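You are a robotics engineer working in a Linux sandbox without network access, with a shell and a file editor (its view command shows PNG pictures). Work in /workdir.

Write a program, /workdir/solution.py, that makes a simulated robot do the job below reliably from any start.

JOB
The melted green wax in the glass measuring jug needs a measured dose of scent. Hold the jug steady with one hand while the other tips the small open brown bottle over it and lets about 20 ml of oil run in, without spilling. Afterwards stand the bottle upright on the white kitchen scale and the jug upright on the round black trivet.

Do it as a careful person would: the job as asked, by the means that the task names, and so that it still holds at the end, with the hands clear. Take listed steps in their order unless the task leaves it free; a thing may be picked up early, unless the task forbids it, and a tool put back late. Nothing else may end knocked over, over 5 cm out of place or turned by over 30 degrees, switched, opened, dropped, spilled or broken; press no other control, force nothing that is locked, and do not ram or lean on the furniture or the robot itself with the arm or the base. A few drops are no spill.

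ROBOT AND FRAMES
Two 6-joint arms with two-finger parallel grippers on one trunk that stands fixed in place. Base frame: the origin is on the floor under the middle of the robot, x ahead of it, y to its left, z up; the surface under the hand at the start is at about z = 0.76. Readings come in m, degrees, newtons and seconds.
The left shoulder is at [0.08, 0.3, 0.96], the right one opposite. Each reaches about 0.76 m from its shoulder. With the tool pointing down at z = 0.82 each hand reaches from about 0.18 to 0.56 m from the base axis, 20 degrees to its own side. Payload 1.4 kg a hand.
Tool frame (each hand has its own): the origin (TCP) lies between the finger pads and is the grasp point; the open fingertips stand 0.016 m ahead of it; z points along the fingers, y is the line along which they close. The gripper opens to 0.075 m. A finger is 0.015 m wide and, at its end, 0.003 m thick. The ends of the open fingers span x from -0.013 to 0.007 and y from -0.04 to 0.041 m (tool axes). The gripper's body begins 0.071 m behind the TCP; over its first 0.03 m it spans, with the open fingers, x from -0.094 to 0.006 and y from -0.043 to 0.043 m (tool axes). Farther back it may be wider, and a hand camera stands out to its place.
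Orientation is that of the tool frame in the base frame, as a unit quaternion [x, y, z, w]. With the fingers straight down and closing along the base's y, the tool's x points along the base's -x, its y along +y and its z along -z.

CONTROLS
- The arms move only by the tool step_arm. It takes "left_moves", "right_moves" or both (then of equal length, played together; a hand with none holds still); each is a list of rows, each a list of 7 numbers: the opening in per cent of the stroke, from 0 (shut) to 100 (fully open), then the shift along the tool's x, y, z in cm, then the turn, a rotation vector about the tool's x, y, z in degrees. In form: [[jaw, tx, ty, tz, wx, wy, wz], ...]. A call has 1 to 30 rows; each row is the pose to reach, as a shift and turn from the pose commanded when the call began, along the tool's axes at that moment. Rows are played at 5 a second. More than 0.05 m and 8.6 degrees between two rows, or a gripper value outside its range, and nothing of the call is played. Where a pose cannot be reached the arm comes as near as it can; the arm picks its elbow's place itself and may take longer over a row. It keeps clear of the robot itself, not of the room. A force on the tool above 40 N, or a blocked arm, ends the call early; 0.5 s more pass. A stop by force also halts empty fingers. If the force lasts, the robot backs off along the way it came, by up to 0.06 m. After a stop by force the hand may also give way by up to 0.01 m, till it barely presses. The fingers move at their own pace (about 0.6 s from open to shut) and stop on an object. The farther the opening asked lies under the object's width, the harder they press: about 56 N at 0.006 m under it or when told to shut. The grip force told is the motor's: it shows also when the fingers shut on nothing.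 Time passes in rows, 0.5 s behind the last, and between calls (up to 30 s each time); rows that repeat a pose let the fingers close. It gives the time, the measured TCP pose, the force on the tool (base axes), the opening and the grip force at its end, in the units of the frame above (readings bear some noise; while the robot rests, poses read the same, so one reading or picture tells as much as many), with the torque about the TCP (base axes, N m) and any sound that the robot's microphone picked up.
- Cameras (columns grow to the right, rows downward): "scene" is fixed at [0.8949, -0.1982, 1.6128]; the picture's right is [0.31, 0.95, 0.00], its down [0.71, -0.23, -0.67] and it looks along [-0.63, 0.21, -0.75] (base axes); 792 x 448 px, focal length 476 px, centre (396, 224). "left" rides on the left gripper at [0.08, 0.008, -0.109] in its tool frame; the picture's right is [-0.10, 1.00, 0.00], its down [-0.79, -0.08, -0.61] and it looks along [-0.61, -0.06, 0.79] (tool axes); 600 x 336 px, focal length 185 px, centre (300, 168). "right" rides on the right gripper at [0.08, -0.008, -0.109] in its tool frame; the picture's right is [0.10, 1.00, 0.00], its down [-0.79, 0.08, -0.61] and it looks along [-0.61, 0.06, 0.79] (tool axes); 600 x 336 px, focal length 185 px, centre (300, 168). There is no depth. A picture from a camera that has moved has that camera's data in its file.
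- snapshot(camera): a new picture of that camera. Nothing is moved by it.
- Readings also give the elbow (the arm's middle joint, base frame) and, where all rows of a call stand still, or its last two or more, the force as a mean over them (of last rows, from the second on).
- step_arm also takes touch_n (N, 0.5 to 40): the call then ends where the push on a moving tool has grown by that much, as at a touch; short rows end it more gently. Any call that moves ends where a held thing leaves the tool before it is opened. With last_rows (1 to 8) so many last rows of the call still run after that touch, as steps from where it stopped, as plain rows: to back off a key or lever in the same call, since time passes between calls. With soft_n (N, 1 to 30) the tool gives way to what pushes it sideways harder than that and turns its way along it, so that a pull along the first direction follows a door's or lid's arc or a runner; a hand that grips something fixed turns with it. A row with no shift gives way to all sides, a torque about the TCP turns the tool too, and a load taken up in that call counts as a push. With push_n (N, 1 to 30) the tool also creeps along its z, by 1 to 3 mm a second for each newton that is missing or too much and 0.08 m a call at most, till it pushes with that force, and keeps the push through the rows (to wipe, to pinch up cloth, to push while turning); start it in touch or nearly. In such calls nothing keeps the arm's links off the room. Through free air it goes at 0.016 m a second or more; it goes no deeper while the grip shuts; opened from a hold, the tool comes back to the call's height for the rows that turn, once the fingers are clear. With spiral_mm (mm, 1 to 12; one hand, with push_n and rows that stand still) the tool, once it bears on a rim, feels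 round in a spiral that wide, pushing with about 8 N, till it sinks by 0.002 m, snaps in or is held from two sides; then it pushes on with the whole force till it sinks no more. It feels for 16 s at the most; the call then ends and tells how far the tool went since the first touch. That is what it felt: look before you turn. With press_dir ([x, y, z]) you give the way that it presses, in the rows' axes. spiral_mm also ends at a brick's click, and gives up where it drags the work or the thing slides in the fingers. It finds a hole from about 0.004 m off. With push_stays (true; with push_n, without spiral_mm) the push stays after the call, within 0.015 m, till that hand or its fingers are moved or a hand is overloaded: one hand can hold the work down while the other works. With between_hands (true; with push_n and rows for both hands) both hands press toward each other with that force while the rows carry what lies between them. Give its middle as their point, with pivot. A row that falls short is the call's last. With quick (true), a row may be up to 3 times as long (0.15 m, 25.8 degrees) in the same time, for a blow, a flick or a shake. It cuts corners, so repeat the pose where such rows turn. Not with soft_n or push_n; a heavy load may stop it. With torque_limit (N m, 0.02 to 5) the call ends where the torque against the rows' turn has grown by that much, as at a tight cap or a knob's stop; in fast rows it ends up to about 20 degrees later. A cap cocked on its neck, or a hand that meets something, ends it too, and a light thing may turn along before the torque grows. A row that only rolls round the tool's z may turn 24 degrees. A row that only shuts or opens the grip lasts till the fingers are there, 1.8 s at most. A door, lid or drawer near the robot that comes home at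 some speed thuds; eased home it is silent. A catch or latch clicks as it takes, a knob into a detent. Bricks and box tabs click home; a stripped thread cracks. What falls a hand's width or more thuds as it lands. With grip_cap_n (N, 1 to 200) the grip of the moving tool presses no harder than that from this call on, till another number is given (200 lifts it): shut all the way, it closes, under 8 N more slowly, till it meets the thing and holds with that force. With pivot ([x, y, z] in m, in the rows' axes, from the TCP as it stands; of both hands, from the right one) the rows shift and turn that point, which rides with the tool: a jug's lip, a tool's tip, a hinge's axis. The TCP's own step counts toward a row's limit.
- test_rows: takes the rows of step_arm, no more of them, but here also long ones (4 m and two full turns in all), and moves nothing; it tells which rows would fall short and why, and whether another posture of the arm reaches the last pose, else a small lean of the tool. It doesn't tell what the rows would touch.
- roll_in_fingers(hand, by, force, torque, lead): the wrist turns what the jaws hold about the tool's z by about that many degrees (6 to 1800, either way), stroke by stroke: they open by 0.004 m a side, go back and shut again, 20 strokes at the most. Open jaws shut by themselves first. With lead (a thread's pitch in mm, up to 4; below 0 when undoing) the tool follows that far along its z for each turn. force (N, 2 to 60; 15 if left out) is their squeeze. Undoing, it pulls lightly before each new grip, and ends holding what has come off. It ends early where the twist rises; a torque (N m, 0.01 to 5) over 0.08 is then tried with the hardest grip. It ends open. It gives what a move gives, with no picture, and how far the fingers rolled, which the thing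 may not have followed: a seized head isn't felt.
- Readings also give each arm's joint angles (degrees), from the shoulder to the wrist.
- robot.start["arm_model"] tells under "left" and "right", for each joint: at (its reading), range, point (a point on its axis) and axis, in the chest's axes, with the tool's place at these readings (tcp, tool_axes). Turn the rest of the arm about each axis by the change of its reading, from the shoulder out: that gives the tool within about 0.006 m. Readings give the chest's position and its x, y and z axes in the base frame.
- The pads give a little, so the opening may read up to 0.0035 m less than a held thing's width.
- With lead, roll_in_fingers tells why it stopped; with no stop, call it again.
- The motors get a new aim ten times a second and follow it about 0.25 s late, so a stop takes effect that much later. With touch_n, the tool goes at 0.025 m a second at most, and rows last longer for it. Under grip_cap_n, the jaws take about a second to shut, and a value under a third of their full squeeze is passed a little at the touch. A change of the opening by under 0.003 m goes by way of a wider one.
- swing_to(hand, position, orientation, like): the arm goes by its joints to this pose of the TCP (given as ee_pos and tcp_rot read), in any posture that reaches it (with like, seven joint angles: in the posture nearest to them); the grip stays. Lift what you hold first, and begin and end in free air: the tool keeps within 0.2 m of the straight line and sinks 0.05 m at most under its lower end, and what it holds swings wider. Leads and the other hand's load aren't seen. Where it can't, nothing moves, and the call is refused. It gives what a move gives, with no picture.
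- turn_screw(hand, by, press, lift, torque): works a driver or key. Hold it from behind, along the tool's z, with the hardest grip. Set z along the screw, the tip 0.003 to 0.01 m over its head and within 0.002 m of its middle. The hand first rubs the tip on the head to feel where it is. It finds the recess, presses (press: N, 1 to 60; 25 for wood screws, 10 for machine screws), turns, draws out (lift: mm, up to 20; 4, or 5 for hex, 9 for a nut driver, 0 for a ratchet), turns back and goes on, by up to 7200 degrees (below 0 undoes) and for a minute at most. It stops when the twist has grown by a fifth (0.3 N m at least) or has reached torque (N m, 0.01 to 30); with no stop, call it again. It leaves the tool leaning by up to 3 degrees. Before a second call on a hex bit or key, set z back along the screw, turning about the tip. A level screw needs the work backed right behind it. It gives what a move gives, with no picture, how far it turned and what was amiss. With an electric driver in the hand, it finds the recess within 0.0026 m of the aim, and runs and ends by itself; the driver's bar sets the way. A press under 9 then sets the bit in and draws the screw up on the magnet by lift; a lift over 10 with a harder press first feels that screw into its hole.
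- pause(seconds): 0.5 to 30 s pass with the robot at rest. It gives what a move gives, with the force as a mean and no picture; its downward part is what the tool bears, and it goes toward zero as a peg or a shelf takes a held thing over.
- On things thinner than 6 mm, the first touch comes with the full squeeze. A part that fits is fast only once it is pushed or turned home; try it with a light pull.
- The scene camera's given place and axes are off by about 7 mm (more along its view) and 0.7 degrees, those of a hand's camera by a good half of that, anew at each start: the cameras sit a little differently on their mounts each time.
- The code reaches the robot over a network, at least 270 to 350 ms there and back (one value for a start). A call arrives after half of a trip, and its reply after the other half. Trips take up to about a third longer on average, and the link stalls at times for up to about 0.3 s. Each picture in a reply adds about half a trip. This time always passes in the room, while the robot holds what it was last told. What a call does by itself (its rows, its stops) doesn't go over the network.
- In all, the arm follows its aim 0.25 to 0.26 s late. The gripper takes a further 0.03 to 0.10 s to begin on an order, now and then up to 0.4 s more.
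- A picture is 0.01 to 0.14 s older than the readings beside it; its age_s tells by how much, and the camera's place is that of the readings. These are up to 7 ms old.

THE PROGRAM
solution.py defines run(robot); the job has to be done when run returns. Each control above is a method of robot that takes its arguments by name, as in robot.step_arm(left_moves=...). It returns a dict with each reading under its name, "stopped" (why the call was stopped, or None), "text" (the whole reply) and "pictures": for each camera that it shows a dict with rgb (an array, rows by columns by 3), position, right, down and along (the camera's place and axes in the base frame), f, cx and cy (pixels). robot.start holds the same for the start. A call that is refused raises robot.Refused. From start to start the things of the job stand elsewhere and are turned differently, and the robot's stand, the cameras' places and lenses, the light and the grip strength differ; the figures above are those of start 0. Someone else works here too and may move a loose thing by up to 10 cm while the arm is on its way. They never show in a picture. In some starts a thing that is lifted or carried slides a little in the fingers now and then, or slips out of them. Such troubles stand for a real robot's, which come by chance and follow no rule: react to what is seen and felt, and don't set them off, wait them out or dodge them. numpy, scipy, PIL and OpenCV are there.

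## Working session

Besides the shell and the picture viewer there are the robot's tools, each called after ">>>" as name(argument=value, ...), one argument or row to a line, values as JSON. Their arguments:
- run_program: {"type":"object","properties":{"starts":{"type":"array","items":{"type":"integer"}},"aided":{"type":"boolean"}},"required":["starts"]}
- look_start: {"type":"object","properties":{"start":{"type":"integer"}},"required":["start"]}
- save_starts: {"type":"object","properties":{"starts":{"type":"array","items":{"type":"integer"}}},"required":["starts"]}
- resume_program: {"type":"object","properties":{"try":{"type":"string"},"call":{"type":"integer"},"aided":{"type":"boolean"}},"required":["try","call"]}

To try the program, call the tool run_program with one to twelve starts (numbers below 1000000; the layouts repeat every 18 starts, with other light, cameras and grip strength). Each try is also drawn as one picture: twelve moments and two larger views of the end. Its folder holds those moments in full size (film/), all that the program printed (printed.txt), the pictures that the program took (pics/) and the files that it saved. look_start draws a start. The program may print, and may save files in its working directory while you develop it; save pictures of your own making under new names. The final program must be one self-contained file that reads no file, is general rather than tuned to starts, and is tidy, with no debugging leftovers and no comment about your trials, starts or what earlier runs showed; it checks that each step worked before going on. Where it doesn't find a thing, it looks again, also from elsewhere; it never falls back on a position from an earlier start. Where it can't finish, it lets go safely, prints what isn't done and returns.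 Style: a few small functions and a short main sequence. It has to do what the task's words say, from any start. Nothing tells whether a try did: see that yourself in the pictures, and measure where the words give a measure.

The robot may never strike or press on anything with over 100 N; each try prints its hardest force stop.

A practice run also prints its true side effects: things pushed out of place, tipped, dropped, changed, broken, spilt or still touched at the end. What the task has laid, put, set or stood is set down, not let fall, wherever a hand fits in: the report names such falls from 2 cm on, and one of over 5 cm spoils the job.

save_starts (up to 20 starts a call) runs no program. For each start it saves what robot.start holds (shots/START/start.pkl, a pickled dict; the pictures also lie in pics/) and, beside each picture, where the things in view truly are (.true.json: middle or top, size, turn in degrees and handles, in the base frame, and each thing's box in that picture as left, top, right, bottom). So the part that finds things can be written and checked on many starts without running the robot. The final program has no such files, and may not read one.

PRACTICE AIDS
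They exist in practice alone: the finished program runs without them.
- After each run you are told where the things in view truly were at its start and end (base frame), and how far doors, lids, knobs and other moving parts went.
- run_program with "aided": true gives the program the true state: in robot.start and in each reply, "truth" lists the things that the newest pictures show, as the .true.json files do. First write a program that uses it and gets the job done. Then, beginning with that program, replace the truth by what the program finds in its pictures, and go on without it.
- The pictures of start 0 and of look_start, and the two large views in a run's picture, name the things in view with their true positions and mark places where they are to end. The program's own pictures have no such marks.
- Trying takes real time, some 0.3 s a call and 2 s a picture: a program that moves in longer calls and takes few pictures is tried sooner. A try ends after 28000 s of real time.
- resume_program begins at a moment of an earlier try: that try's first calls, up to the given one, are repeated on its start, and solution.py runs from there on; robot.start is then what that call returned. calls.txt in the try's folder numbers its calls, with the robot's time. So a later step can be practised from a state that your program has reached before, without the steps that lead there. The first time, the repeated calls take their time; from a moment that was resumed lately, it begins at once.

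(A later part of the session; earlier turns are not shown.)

>>> run_program(
  starts=[1008,1009,1010,1011,1012,1013,1014,1015,1016],
)

```text
start 1008: the program ran to its end; ended at 418 s after 307 calls; force stops 0; side effects: none; picture: runs/021_start1008/film.png
truly, at the start (base frame, m): glass measuring jug middle [0.379, 0.232, 0.809], turned -166.0 degrees; fragrance oil bottle middle [0.463, 0.037, 0.816], turned 53.0 degrees; kitchen scale pan top [0.448, -0.25, 0.778], turned -90.0 degrees; trivet top [0.325, -0.012, 0.778], turned 97.0 degrees; kitchen scale tare button middle [0.344, -0.305, 0.779], slid to -0.0 (shut 0.0, open 0.002); kitchen scale middle [0.43, -0.25, 0.769], turned -90.0 degrees; lid middle [0.38, -0.4, 0.768], turned -90.0 degrees; spoon rest middle [0.625, -0.42, 0.774], turned -6.0 degrees; craft stick middle [0.62, 0.485, 0.761], turned -92.0 degrees; trivet middle [0.325, -0.012, 0.769], turned 97.0 degrees; candle lighter middle [0.295, -0.62, 0.774], turned -90.0 degrees; craft stick middle [0.632, 0.474, 0.761], turned -91.0 degrees; craft stick middle [0.662, 0.469, 0.761], turned -88.0 degrees; craft stick middle [0.647, 0.491, 0.761], turned -90.0 degrees; sponge middle [0.375, -0.63, 0.776]; candle wick middle [0.618, -0.016, 0.828]
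truly, at the end (base frame, m): glass measuring jug middle [0.337, 0.004, 0.827], turned -114.0 degrees; fragrance oil bottle middle [0.438, -0.252, 0.834], turned 21.0 degrees; kitchen scale pan top [0.448, -0.25, 0.778], turned -90.0 degrees; kitchen scale tare button middle [0.344, -0.305, 0.779], slid to -0.0 (shut 0.0, open 0.002); kitchen scale middle [0.43, -0.25, 0.769], turned -90.0 degrees; trivet middle [0.325, -0.012, 0.769], turned 97.0 degrees; lid middle [0.38, -0.4, 0.768], turned -90.0 degrees; candle lighter middle [0.295, -0.62, 0.774], turned -90.0 degrees; lighter button middle [0.295, -0.593, 0.79], slid to -0.0 (shut 0.0, open 0.004); candle wick middle [0.618, -0.016, 0.828]; spoon rest middle [0.625, -0.42, 0.774], turned -6.0 degrees; sponge middle [0.375, -0.63, 0.776]; wicked paper cup middle [0.646, -0.008, 0.804], turned -50.0 degrees; candle wick middle [0.698, 0.056, 0.836]; wicked paper cup middle [0.687, 0.084, 0.804], turned -10.0 degrees; wicked paper cup middle [0.717, -0.099, 0.804], turned -65.0 degrees
truly, parts that move: kitchen scale tare button slides from 0 (shut) to 2 (open) mm: -0 at the start, -0 to -0 on the way, -0 at the end; lighter button slides from 0 (shut) to 4 (open) mm: -0 at the start, -0 to -0 on the way, -0 at the end

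start 1009: the program ran to its end; ended at 428 s after 311 calls; force stops 0; side effects: none; picture: runs/021_start1009/film.png
truly, at the start (base frame, m): glass measuring jug middle [0.413, 0.156, 0.809], turned -84.0 degrees; fragrance oil bottle middle [0.462, -0.169, 0.816], turned 118.0 degrees; kitchen scale pan top [0.548, -0.3, 0.778], turned -90.0 degrees; trivet top [0.445, -0.03, 0.778], turned -90.0 degrees; kitchen scale tare button middle [0.444, -0.355, 0.779], slid to -0.0 (shut 0.0, open 0.002); kitchen scale middle [0.53, -0.3, 0.769], turned -90.0 degrees; lid middle [0.48, -0.45, 0.768], turned -90.0 degrees; trivet middle [0.445, -0.03, 0.769], turned -90.0 degrees; candle lighter middle [0.395, -0.67, 0.774], turned -90.0 degrees; lighter button middle [0.395, -0.643, 0.79], slid to -0.0 (shut 0.0, open 0.004); spoon middle [0.47, 0.62, 0.769], turned 5.0 degrees; craft stick middle [0.72, 0.435, 0.761], turned -92.0 degrees; craft stick middle [0.732, 0.424, 0.761], turned -91.0 degrees; craft stick middle [0.747, 0.441, 0.761], turned -90.0 degrees; candle wick middle [0.718, -0.066, 0.828]; spoon rest middle [0.725, -0.47, 0.774], turned -6.0 degrees
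truly, at the end (base frame, m): glass measuring jug middle [0.459, -0.012, 0.827], turned -105.0 degrees; fragrance oil bottle middle [0.552, -0.303, 0.834], turned 105.0 degrees; kitchen scale pan top [0.548, -0.3, 0.778], turned -90.0 degrees; trivet top [0.445, -0.03, 0.778], turned -90.0 degrees; kitchen scale tare button middle [0.444, -0.355, 0.779], slid to -0.0 (shut 0.0, open 0.002); trivet middle [0.445, -0.03, 0.769], turned -90.0 degrees; kitchen scale middle [0.53, -0.3, 0.769], turned -90.0 degrees; lid middle [0.48, -0.45, 0.768], turned -90.0 degrees; candle lighter middle [0.395, -0.67, 0.774], turned -90.0 degrees; wicked paper cup middle [0.746, -0.058, 0.804], turned -50.0 degrees; lighter button middle [0.395, -0.643, 0.79], slid to -0.0 (shut 0.0, open 0.004); spoon rest middle [0.725, -0.47, 0.774], turned -6.0 degrees; wicked paper cup middle [0.787, 0.034, 0.804], turned -10.0 degrees; sponge middle [0.475, -0.68, 0.776]; polka dot tray middle [0.803, -0.029, 0.78], turned -112.0 degrees; wicked paper cup middle [0.817, -0.149, 0.804], turned -65.0 degrees
truly, parts that move: kitchen scale tare button slides from 0 (shut) to 2 (open) mm: -0 at the start, -0 to -0 on the way, -0 at the end; lighter button slides from 0 (shut) to 4 (open) mm: -0 at the start, -0 to -0 on the way, -0 at the end
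Trouble: the bottle slipped in the fingers

start 1010: the program ran to its end; ended at 410 s after 295 calls; force stops 0; side effects: none; picture: runs/021_start1010/film.png
truly, at the start (base frame, m): glass measuring jug middle [0.431, 0.219, 0.809], turned -54.0 degrees; fragrance oil bottle middle [0.538, -0.176, 0.816], turned -159.0 degrees; kitchen scale pan top [0.498, -0.3, 0.778], turned -90.0 degrees; trivet top [0.454, -0.027, 0.778], turned -132.0 degrees; kitchen scale tare button middle [0.394, -0.355, 0.779], slid to -0.0 (shut 0.0, open 0.002); kitchen scale middle [0.48, -0.3, 0.769], turned -90.0 degrees; lid middle [0.43, -0.45, 0.768], turned -90.0 degrees; trivet middle [0.454, -0.027, 0.769], turned -132.0 degrees; craft stick middle [0.67, 0.435, 0.761], turned -92.0 degrees; craft stick middle [0.682, 0.424, 0.761], turned -91.0 degrees; spoon middle [0.42, 0.62, 0.769], turned 5.0 degrees; candle lighter middle [0.345, -0.67, 0.774], turned -90.0 degrees; craft stick middle [0.697, 0.441, 0.761], turned -90.0 degrees; craft stick middle [0.712, 0.419, 0.761], turned -88.0 degrees; lighter button middle [0.345, -0.643, 0.79], slid to -0.0 (shut 0.0, open 0.004); spoon rest middle [0.675, -0.47, 0.774], turned -6.0 degrees
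truly, at the end (base frame, m): glass measuring jug middle [0.467, -0.009, 0.827], turned -103.0 degrees; fragrance oil bottle middle [0.483, -0.306, 0.834], turned -172.0 degrees; kitchen scale pan top [0.498, -0.3, 0.778], turned -90.0 degrees; trivet top [0.454, -0.027, 0.778], turned -132.0 degrees; kitchen scale tare button middle [0.394, -0.355, 0.779], slid to -0.0 (shut 0.0, open 0.002); trivet middle [0.454, -0.027, 0.769], turned -132.0 degrees; kitchen scale middle [0.48, -0.3, 0.769], turned -90.0 degrees; lid middle [0.43, -0.45, 0.768], turned -90.0 degrees; candle wick middle [0.668, -0.066, 0.828]; wicked paper cup middle [0.696, -0.058, 0.804], turned -50.0 degrees; candle wick middle [0.748, 0.006, 0.836]; wicked paper cup middle [0.737, 0.034, 0.804], turned -10.0 degrees; candle lighter middle [0.345, -0.67, 0.774], turned -90.0 degrees; lighter button middle [0.345, -0.643, 0.79], slid to -0.0 (shut 0.0, open 0.004); polka dot tray middle [0.753, -0.029, 0.78], turned -112.0 degrees; candle wick middle [0.798, -0.031, 0.84]
truly, parts that move: kitchen scale tare button slides from 0 (shut) to 2 (open) mm: -0 at the start, -0 to -0 on the way, -0 at the end; lighter button slides from 0 (shut) to 4 (open) mm: -0 at the start, -0 to -0 on the way, -0 at the end

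start 1011: the program ran to its end; ended at 435 s after 288 calls; force stops 0; side effects: none; picture: runs/021_start1011/film.png
truly, at the start (base frame, m): glass measuring jug middle [0.521, 0.201, 0.809], turned 112.0 degrees; fragrance oil bottle middle [0.5, -0.168, 0.816], turned -151.0 degrees; kitchen scale pan top [0.548, -0.3, 0.778], turned -90.0 degrees; trivet top [0.459, -0.015, 0.778], turned -99.0 degrees; kitchen scale tare button middle [0.444, -0.355, 0.779], slid to -0.0 (shut 0.0, open 0.002); kitchen scale middle [0.53, -0.3, 0.769], turned -90.0 degrees; lid middle [0.48, -0.45, 0.768], turned -90.0 degrees; trivet middle [0.459, -0.015, 0.769], turned -99.0 degrees; candle lighter middle [0.395, -0.67, 0.774], turned -90.0 degrees; spoon middle [0.47, 0.62, 0.769], turned 5.0 degrees; craft stick middle [0.72, 0.435, 0.761], turned -92.0 degrees; craft stick middle [0.732, 0.424, 0.761], turned -91.0 degrees; craft stick middle [0.747, 0.441, 0.761], turned -90.0 degrees; spoon rest middle [0.725, -0.47, 0.774], turned -6.0 degrees; candle wick middle [0.718, -0.066, 0.828]; craft stick middle [0.762, 0.419, 0.761], turned -88.0 degrees
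truly, at the end (base frame, m): glass measuring jug middle [0.468, -0.001, 0.827], turned -103.0 degrees; fragrance oil bottle middle [0.55, -0.303, 0.834], turned -165.0 degrees; kitchen scale pan top [0.548, -0.3, 0.778], turned -90.0 degrees; trivet top [0.459, -0.015, 0.778], turned -99.0 degrees; kitchen scale tare button middle [0.444, -0.355, 0.779], slid to -0.0 (shut 0.0, open 0.002); kitchen scale middle [0.53, -0.3, 0.769], turned -90.0 degrees; trivet middle [0.459, -0.015, 0.769], turned -99.0 degrees; lid middle [0.48, -0.45, 0.768], turned -90.0 degrees; candle lighter middle [0.395, -0.67, 0.774], turned -90.0 degrees; lighter button middle [0.395, -0.643, 0.79], slid to -0.0 (shut 0.0, open 0.004); wicked paper cup middle [0.746, -0.058, 0.804], turned -50.0 degrees; spoon rest middle [0.725, -0.47, 0.774], turned -6.0 degrees; sponge middle [0.475, -0.68, 0.776]; wicked paper cup middle [0.787, 0.034, 0.804], turned -10.0 degrees; wicked paper cup middle [0.817, -0.149, 0.804], turned -65.0 degrees
truly, parts that move: kitchen scale tare button slides from 0 (shut) to 2 (open) mm: -0 at the start, -0 to -0 on the way, -0 at the end; lighter button slides from 0 (shut) to 4 (open) mm: -0 at the start, -0 to -0 on the way, -0 at the end

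start 1012: the program ran to its end; ended at 402 s after 290 calls; force stops 0; side effects: none; picture: runs/021_start1012/film.png
truly, at the start (base frame, m): glass measuring jug middle [0.469, 0.221, 0.809], turned -104.0 degrees; fragrance oil bottle middle [0.539, -0.09, 0.816], turned -85.0 degrees; kitchen scale pan top [0.498, -0.3, 0.778], turned -90.0 degrees; trivet top [0.395, -0.03, 0.778], turned -90.0 degrees; kitchen scale tare button middle [0.394, -0.355, 0.779], slid to -0.0 (shut 0.0, open 0.002); kitchen scale middle [0.48, -0.3, 0.769], turned -90.0 degrees; lid middle [0.43, -0.45, 0.768], turned -90.0 degrees; trivet middle [0.395, -0.03, 0.769], turned -90.0 degrees; craft stick middle [0.67, 0.435, 0.761], turned -92.0 degrees; craft stick middle [0.682, 0.424, 0.761], turned -91.0 degrees; candle lighter middle [0.345, -0.67, 0.774], turned -90.0 degrees; spoon middle [0.42, 0.62, 0.769], turned 5.0 degrees; spoon rest middle [0.675, -0.47, 0.774], turned -6.0 degrees; craft stick middle [0.697, 0.441, 0.761], turned -90.0 degrees; candle wick middle [0.668, -0.066, 0.828]; craft stick middle [0.712, 0.419, 0.761], turned -88.0 degrees
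truly, at the end (base frame, m): glass measuring jug middle [0.396, -0.014, 0.827], turned -108.0 degrees; fragrance oil bottle middle [0.495, -0.298, 0.834], turned -108.0 degrees; kitchen scale pan top [0.498, -0.3, 0.778], turned -90.0 degrees; kitchen scale tare button middle [0.394, -0.355, 0.779], slid to -0.0 (shut 0.0, open 0.002); kitchen scale middle [0.48, -0.3, 0.769], turned -90.0 degrees; trivet middle [0.395, -0.03, 0.769], turned -90.0 degrees; lid middle [0.43, -0.45, 0.768], turned -90.0 degrees; candle lighter middle [0.345, -0.67, 0.774], turned -90.0 degrees; candle wick middle [0.668, -0.066, 0.828]; spoon rest middle [0.675, -0.47, 0.774], turned -6.0 degrees; sponge middle [0.425, -0.68, 0.776]; wicked paper cup middle [0.696, -0.058, 0.804], turned -50.0 degrees; wicked paper cup middle [0.767, -0.149, 0.804], turned -65.0 degrees; wicked paper cup middle [0.737, 0.034, 0.804], turned -10.0 degrees
truly, parts that move: kitchen scale tare button slides from 0 (shut) to 2 (open) mm: -0 at the start, -0 to -0 on the way, -0 at the end

start 1013: the program ran to its end; ended at 434 s after 319 calls; force stops 0; side effects: none; picture: runs/021_start1013/film.png
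truly, at the start (base frame, m): glass measuring jug middle [0.451, 0.332, 0.809], turned -87.0 degrees; fragrance oil bottle middle [0.472, 0.03, 0.816], turned -163.0 degrees; kitchen scale pan top [0.448, -0.25, 0.778], turned -90.0 degrees; trivet top [0.335, -0.059, 0.778], turned 87.0 degrees; kitchen scale tare button middle [0.344, -0.305, 0.779], slid to -0.0 (shut 0.0, open 0.002); kitchen scale middle [0.43, -0.25, 0.769], turned -90.0 degrees; lid middle [0.38, -0.4, 0.768], turned -90.0 degrees; trivet middle [0.335, -0.059, 0.769], turned 87.0 degrees; spoon rest middle [0.625, -0.42, 0.774], turned -6.0 degrees; candle lighter middle [0.295, -0.62, 0.774], turned -90.0 degrees; craft stick middle [0.62, 0.485, 0.761], turned -92.0 degrees; craft stick middle [0.662, 0.469, 0.761], turned -88.0 degrees; sponge middle [0.375, -0.63, 0.776]; candle wick middle [0.618, -0.016, 0.828]; wicked paper cup middle [0.687, 0.084, 0.804], turned -10.0 degrees; craft stick middle [0.687, 0.497, 0.761], turned -81.0 degrees
truly, at the end (base frame, m): glass measuring jug middle [0.347, -0.043, 0.827], turned -116.0 degrees; fragrance oil bottle middle [0.44, -0.253, 0.834], turned 168.0 degrees; kitchen scale pan top [0.448, -0.25, 0.778], turned -90.0 degrees; kitchen scale tare button middle [0.344, -0.305, 0.779], slid to -0.0 (shut 0.0, open 0.002); kitchen scale middle [0.43, -0.25, 0.769], turned -90.0 degrees; trivet middle [0.335, -0.059, 0.769], turned 87.0 degrees; lid middle [0.38, -0.4, 0.768], turned -90.0 degrees; spoon rest middle [0.625, -0.42, 0.774], turned -6.0 degrees; wicked paper cup middle [0.646, -0.008, 0.804], turned -50.0 degrees; sponge middle [0.375, -0.63, 0.776]; candle wick middle [0.698, 0.056, 0.836]; wicked paper cup middle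 [0.687, 0.084, 0.804], turned -10.0 degrees; wicked paper cup middle [0.717, -0.099, 0.804], turned -65.0 degrees
truly, parts that move: kitchen scale tare button slides from 0 (shut) to 2 (open) mm: -0 at the start, -0 to -0 on the way, -0 at the end

start 1014: the program ran to its end; ended at 412 s after 298 calls; force stops 0; side effects: none; picture: runs/021_start1014/film.png
truly, at the start (base frame, m): glass measuring jug middle [0.532, 0.2, 0.809], turned 91.0 degrees; fragrance oil bottle middle [0.47, -0.158, 0.816], turned -105.0 degrees; kitchen scale pan top [0.548, -0.3, 0.778], turned -90.0 degrees; trivet top [0.463, -0.02, 0.778], turned -85.0 degrees; kitchen scale tare button middle [0.444, -0.355, 0.779], slid to -0.0 (shut 0.0, open 0.002); kitchen scale middle [0.53, -0.3, 0.769], turned -90.0 degrees; lid middle [0.48, -0.45, 0.768], turned -90.0 degrees; trivet middle [0.463, -0.02, 0.769], turned -85.0 degrees; candle lighter middle [0.395, -0.67, 0.774], turned -90.0 degrees; lighter button middle [0.395, -0.643, 0.79], slid to -0.0 (shut 0.0, open 0.004); spoon middle [0.47, 0.62, 0.769], turned 5.0 degrees; craft stick middle [0.72, 0.435, 0.761], turned -92.0 degrees; craft stick middle [0.732, 0.424, 0.761], turned -91.0 degrees; craft stick middle [0.747, 0.441, 0.761], turned -90.0 degrees; spoon rest middle [0.725, -0.47, 0.774], turned -6.0 degrees; candle wick middle [0.718, -0.066, 0.828]
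truly, at the end (base frame, m): glass measuring jug middle [0.469, -0.006, 0.827], turned -102.0 degrees; fragrance oil bottle middle [0.542, -0.298, 0.834], turned -128.0 degrees; kitchen scale pan top [0.548, -0.3, 0.778], turned -90.0 degrees; trivet top [0.463, -0.02, 0.778], turned -85.0 degrees; kitchen scale tare button middle [0.444, -0.355, 0.779], slid to -0.0 (shut 0.0, open 0.002); trivet middle [0.463, -0.02, 0.769], turned -85.0 degrees; kitchen scale middle [0.53, -0.3, 0.769], turned -90.0 degrees; lid middle [0.48, -0.45, 0.768], turned -90.0 degrees; candle wick middle [0.718, -0.066, 0.828]; wicked paper cup middle [0.746, -0.058, 0.804], turned -50.0 degrees; candle lighter middle [0.395, -0.67, 0.774], turned -90.0 degrees; lighter button middle [0.395, -0.643, 0.79], slid to -0.0 (shut 0.0, open 0.004); candle wick middle [0.798, 0.006, 0.836]; wicked paper cup middle [0.787, 0.034, 0.804], turned -10.0 degrees; spoon rest middle [0.725, -0.47, 0.774], turned -6.0 degrees; polka dot tray middle [0.803, -0.029, 0.78], turned -112.0 degrees
truly, parts that move: kitchen scale tare button slides from 0 (shut) to 2 (open) mm: -0 at the start, -0 to -0 on the way, -0 at the end; lighter button slides from 0 (shut) to 4 (open) mm: -0 at the start, -0 to -0 on the way, -0 at the end

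start 1015: the program ran to its end; ended at 415 s after 303 calls; force stops 0; side effects: none; picture: runs/021_start1015/film.png
truly, at the start (base frame, m): glass measuring jug middle [0.467, 0.265, 0.809], turned -64.0 degrees; fragrance oil bottle middle [0.452, -0.173, 0.816], turned -77.0 degrees; kitchen scale pan top [0.498, -0.3, 0.778], turned -90.0 degrees; trivet top [0.427, 0.007, 0.778], turned 155.0 degrees; kitchen scale tare button middle [0.394, -0.355, 0.779], slid to -0.0 (shut 0.0, open 0.002); kitchen scale middle [0.48, -0.3, 0.769], turned -90.0 degrees; lid middle [0.43, -0.45, 0.768], turned -90.0 degrees; trivet middle [0.427, 0.007, 0.769], turned 155.0 degrees; craft stick middle [0.67, 0.435, 0.761], turned -92.0 degrees; craft stick middle [0.682, 0.424, 0.761], turned -91.0 degrees; candle lighter middle [0.345, -0.67, 0.774], turned -90.0 degrees; spoon middle [0.42, 0.62, 0.769], turned 5.0 degrees; craft stick middle [0.697, 0.441, 0.761], turned -90.0 degrees; spoon rest middle [0.675, -0.47, 0.774], turned -6.0 degrees; craft stick middle [0.712, 0.419, 0.761], turned -88.0 degrees; candle wick middle [0.668, -0.066, 0.828]
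truly, at the end (base frame, m): glass measuring jug middle [0.442, 0.02, 0.827], turned -102.0 degrees; fragrance oil bottle middle [0.501, -0.294, 0.834], turned -97.0 degrees; kitchen scale pan top [0.498, -0.3, 0.778], turned -90.0 degrees; trivet top [0.427, 0.007, 0.778], turned 155.0 degrees; kitchen scale tare button middle [0.394, -0.355, 0.779], slid to -0.0 (shut 0.0, open 0.002); kitchen scale middle [0.48, -0.3, 0.769], turned -90.0 degrees; trivet middle [0.427, 0.007, 0.769], turned 155.0 degrees; lid middle [0.43, -0.45, 0.768], turned -90.0 degrees; candle wick middle [0.668, -0.066, 0.828]; candle lighter middle [0.345, -0.67, 0.774], turned -90.0 degrees; lighter button middle [0.345, -0.643, 0.79], slid to -0.0 (shut 0.0, open 0.004); wicked paper cup middle [0.696, -0.058, 0.804], turned -50.0 degrees; spoon rest middle [0.675, -0.47, 0.774], turned -6.0 degrees; candle wick middle [0.748, 0.006, 0.836]; wicked paper cup middle [0.737, 0.034, 0.804], turned -10.0 degrees; sponge middle [0.425, -0.68, 0.776]
truly, parts that move: kitchen scale tare button slides from 0 (shut) to 2 (open) mm: -0 at the start, -0 to -0 on the way, -0 at the end; lighter button slides from 0 (shut) to 4 (open) mm: -0 at the start, -0 to -0 on the way, -0 at the end

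start 1016: the program ran to its end; ended at 393 s after 296 calls; force stops 0; side effects: none; picture: runs/021_start1016/film.png
truly, at the start (base frame, m): glass measuring jug middle [0.506, 0.228, 0.809], turned 5.0 degrees; fragrance oil bottle middle [0.565, -0.051, 0.816], turned -102.0 degrees; kitchen scale pan top [0.548, -0.25, 0.778], turned -90.0 degrees; trivet top [0.426, -0.002, 0.778], turned -14.0 degrees; kitchen scale tare button middle [0.444, -0.305, 0.779], slid to -0.0 (shut 0.0, open 0.002); lid middle [0.48, -0.4, 0.768], turned -90.0 degrees; kitchen scale middle [0.53, -0.25, 0.769], turned -90.0 degrees; candle lighter middle [0.395, -0.62, 0.774], turned -90.0 degrees; lighter button middle [0.395, -0.593, 0.79], slid to -0.0 (shut 0.0, open 0.004); trivet middle [0.426, -0.002, 0.769], turned -14.0 degrees; sponge middle [0.475, -0.63, 0.776]; spoon rest middle [0.725, -0.42, 0.774], turned -6.0 degrees; craft stick middle [0.72, 0.485, 0.761], turned -92.0 degrees; craft stick middle [0.732, 0.474, 0.761], turned -91.0 degrees; spoon middle [0.47, 0.67, 0.769], turned 5.0 degrees; craft stick middle [0.747, 0.491, 0.761], turned -90.0 degrees
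truly, at the end (base frame, m): glass measuring jug middle [0.433, 0.012, 0.827], turned -103.0 degrees; fragrance oil bottle middle [0.543, -0.251, 0.834], turned -123.0 degrees; kitchen scale pan top [0.548, -0.25, 0.778], turned -90.0 degrees; kitchen scale tare button middle [0.444, -0.305, 0.779], slid to -0.0 (shut 0.0, open 0.002); kitchen scale middle [0.53, -0.25, 0.769], turned -90.0 degrees; trivet middle [0.426, -0.002, 0.769], turned -14.0 degrees; lid middle [0.48, -0.4, 0.768], turned -90.0 degrees; candle lighter middle [0.395, -0.62, 0.774], turned -90.0 degrees; lighter button middle [0.395, -0.593, 0.79], slid to -0.0 (shut 0.0, open 0.004); candle wick middle [0.718, -0.016, 0.828]; spoon rest middle [0.725, -0.42, 0.774], turned -6.0 degrees; sponge middle [0.475, -0.63, 0.776]; wicked paper cup middle [0.746, -0.008, 0.804], turned -50.0 degrees; wicked paper cup middle [0.817, -0.099, 0.804], turned -65.0 degrees
truly, parts that move: kitchen scale tare button slides from 0 (shut) to 2 (open) mm: -0 at the start, -0 to -0 on the way, -0 at the end; lighter button slides from 0 (shut) to 4 (open) mm: -0 at the start, -0 to -0 on the way, -0 at the end
```

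```bash
cd /workdir; ls runs | tail -20; ls runs/021_start1008* ; ls runs/021_start1008*/film runs/021_start1008*/pics | head -120; cat runs/021_start1008*/printed.txt
```

```text
018_start32
018_start7
018_start8
019_start10
019_start27
019_start33
019_start37
019_start44
019_start61
020_start40
020_start47
021_start1008
021_start1009
021_start1010
021_start1011
021_start1012
021_start1013
021_start1014
021_start1015
021_start1016
calls.txt
film
film.png
pics
printed.txt
solution.py
runs/021_start1008/film:
00_0s.png
01_30s.png
02_71s.png
03_103s.png
04_152s.png
05_178s.png
06_213s.png
07_294s.png
08_337s.png
09_356s.png
10_387s.png
11_418s.png

runs/021_start1008/pics:
000_left.json
000_left.png
000_right.json
000_right.png
000_scene.json
000_scene.png
003_right.json
003_right.png
004_right.json
004_right.png
009_right.json
009_right.png
012_right.json
012_right.png
014_right.json
014_right.png
017_right.json
017_right.png
019_scene.json
019_scene.png
022_right.json
022_right.png
023_scene.json
023_scene.png
026_right.json
026_right.png
027_scene.json
027_scene.png
030_right.json
030_right.png
031_scene.json
031_scene.png
034_right.json
034_right.png
035_scene.json
035_scene.png
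038_right.json
038_right.png
039_scene.json
039_scene.png
042_right.json
042_right.png
043_scene.json
043_scene.png
046_right.json
046_right.png
047_scene.json
047_scene.png
050_right.json
050_right.png
051_scene.json
051_scene.png
054_right.json
054_right.png
055_scene.json
055_scene.png
058_right.json
058_right.png
059_scene.json
059_scene.png
062_right.json
062_right.png
063_scene.json
063_scene.png
066_right.json
066_right.png
067_scene.json
067_scene.png
070_right.json
070_right.png
071_scene.json
071_scene.png
074_right.json
074_right.png
075_scene.json
075_scene.png
079_left.json
079_left.png
080_left.json
080_left.png
083_left.json
083_left.png
085_left.json
085_left.png
089_left.json
089_left.png
091_left.json
091_left.png
094_left.json
094_left.png
108_left.json
108_left.png
111_left.json
111_left.png
113_left.json
113_left.png
115_scene.json
115_scene.png
118_left.json
118_left.png
119_scene.json
119_scene.png
122_left.json
122_left.png
123_scene.json
```

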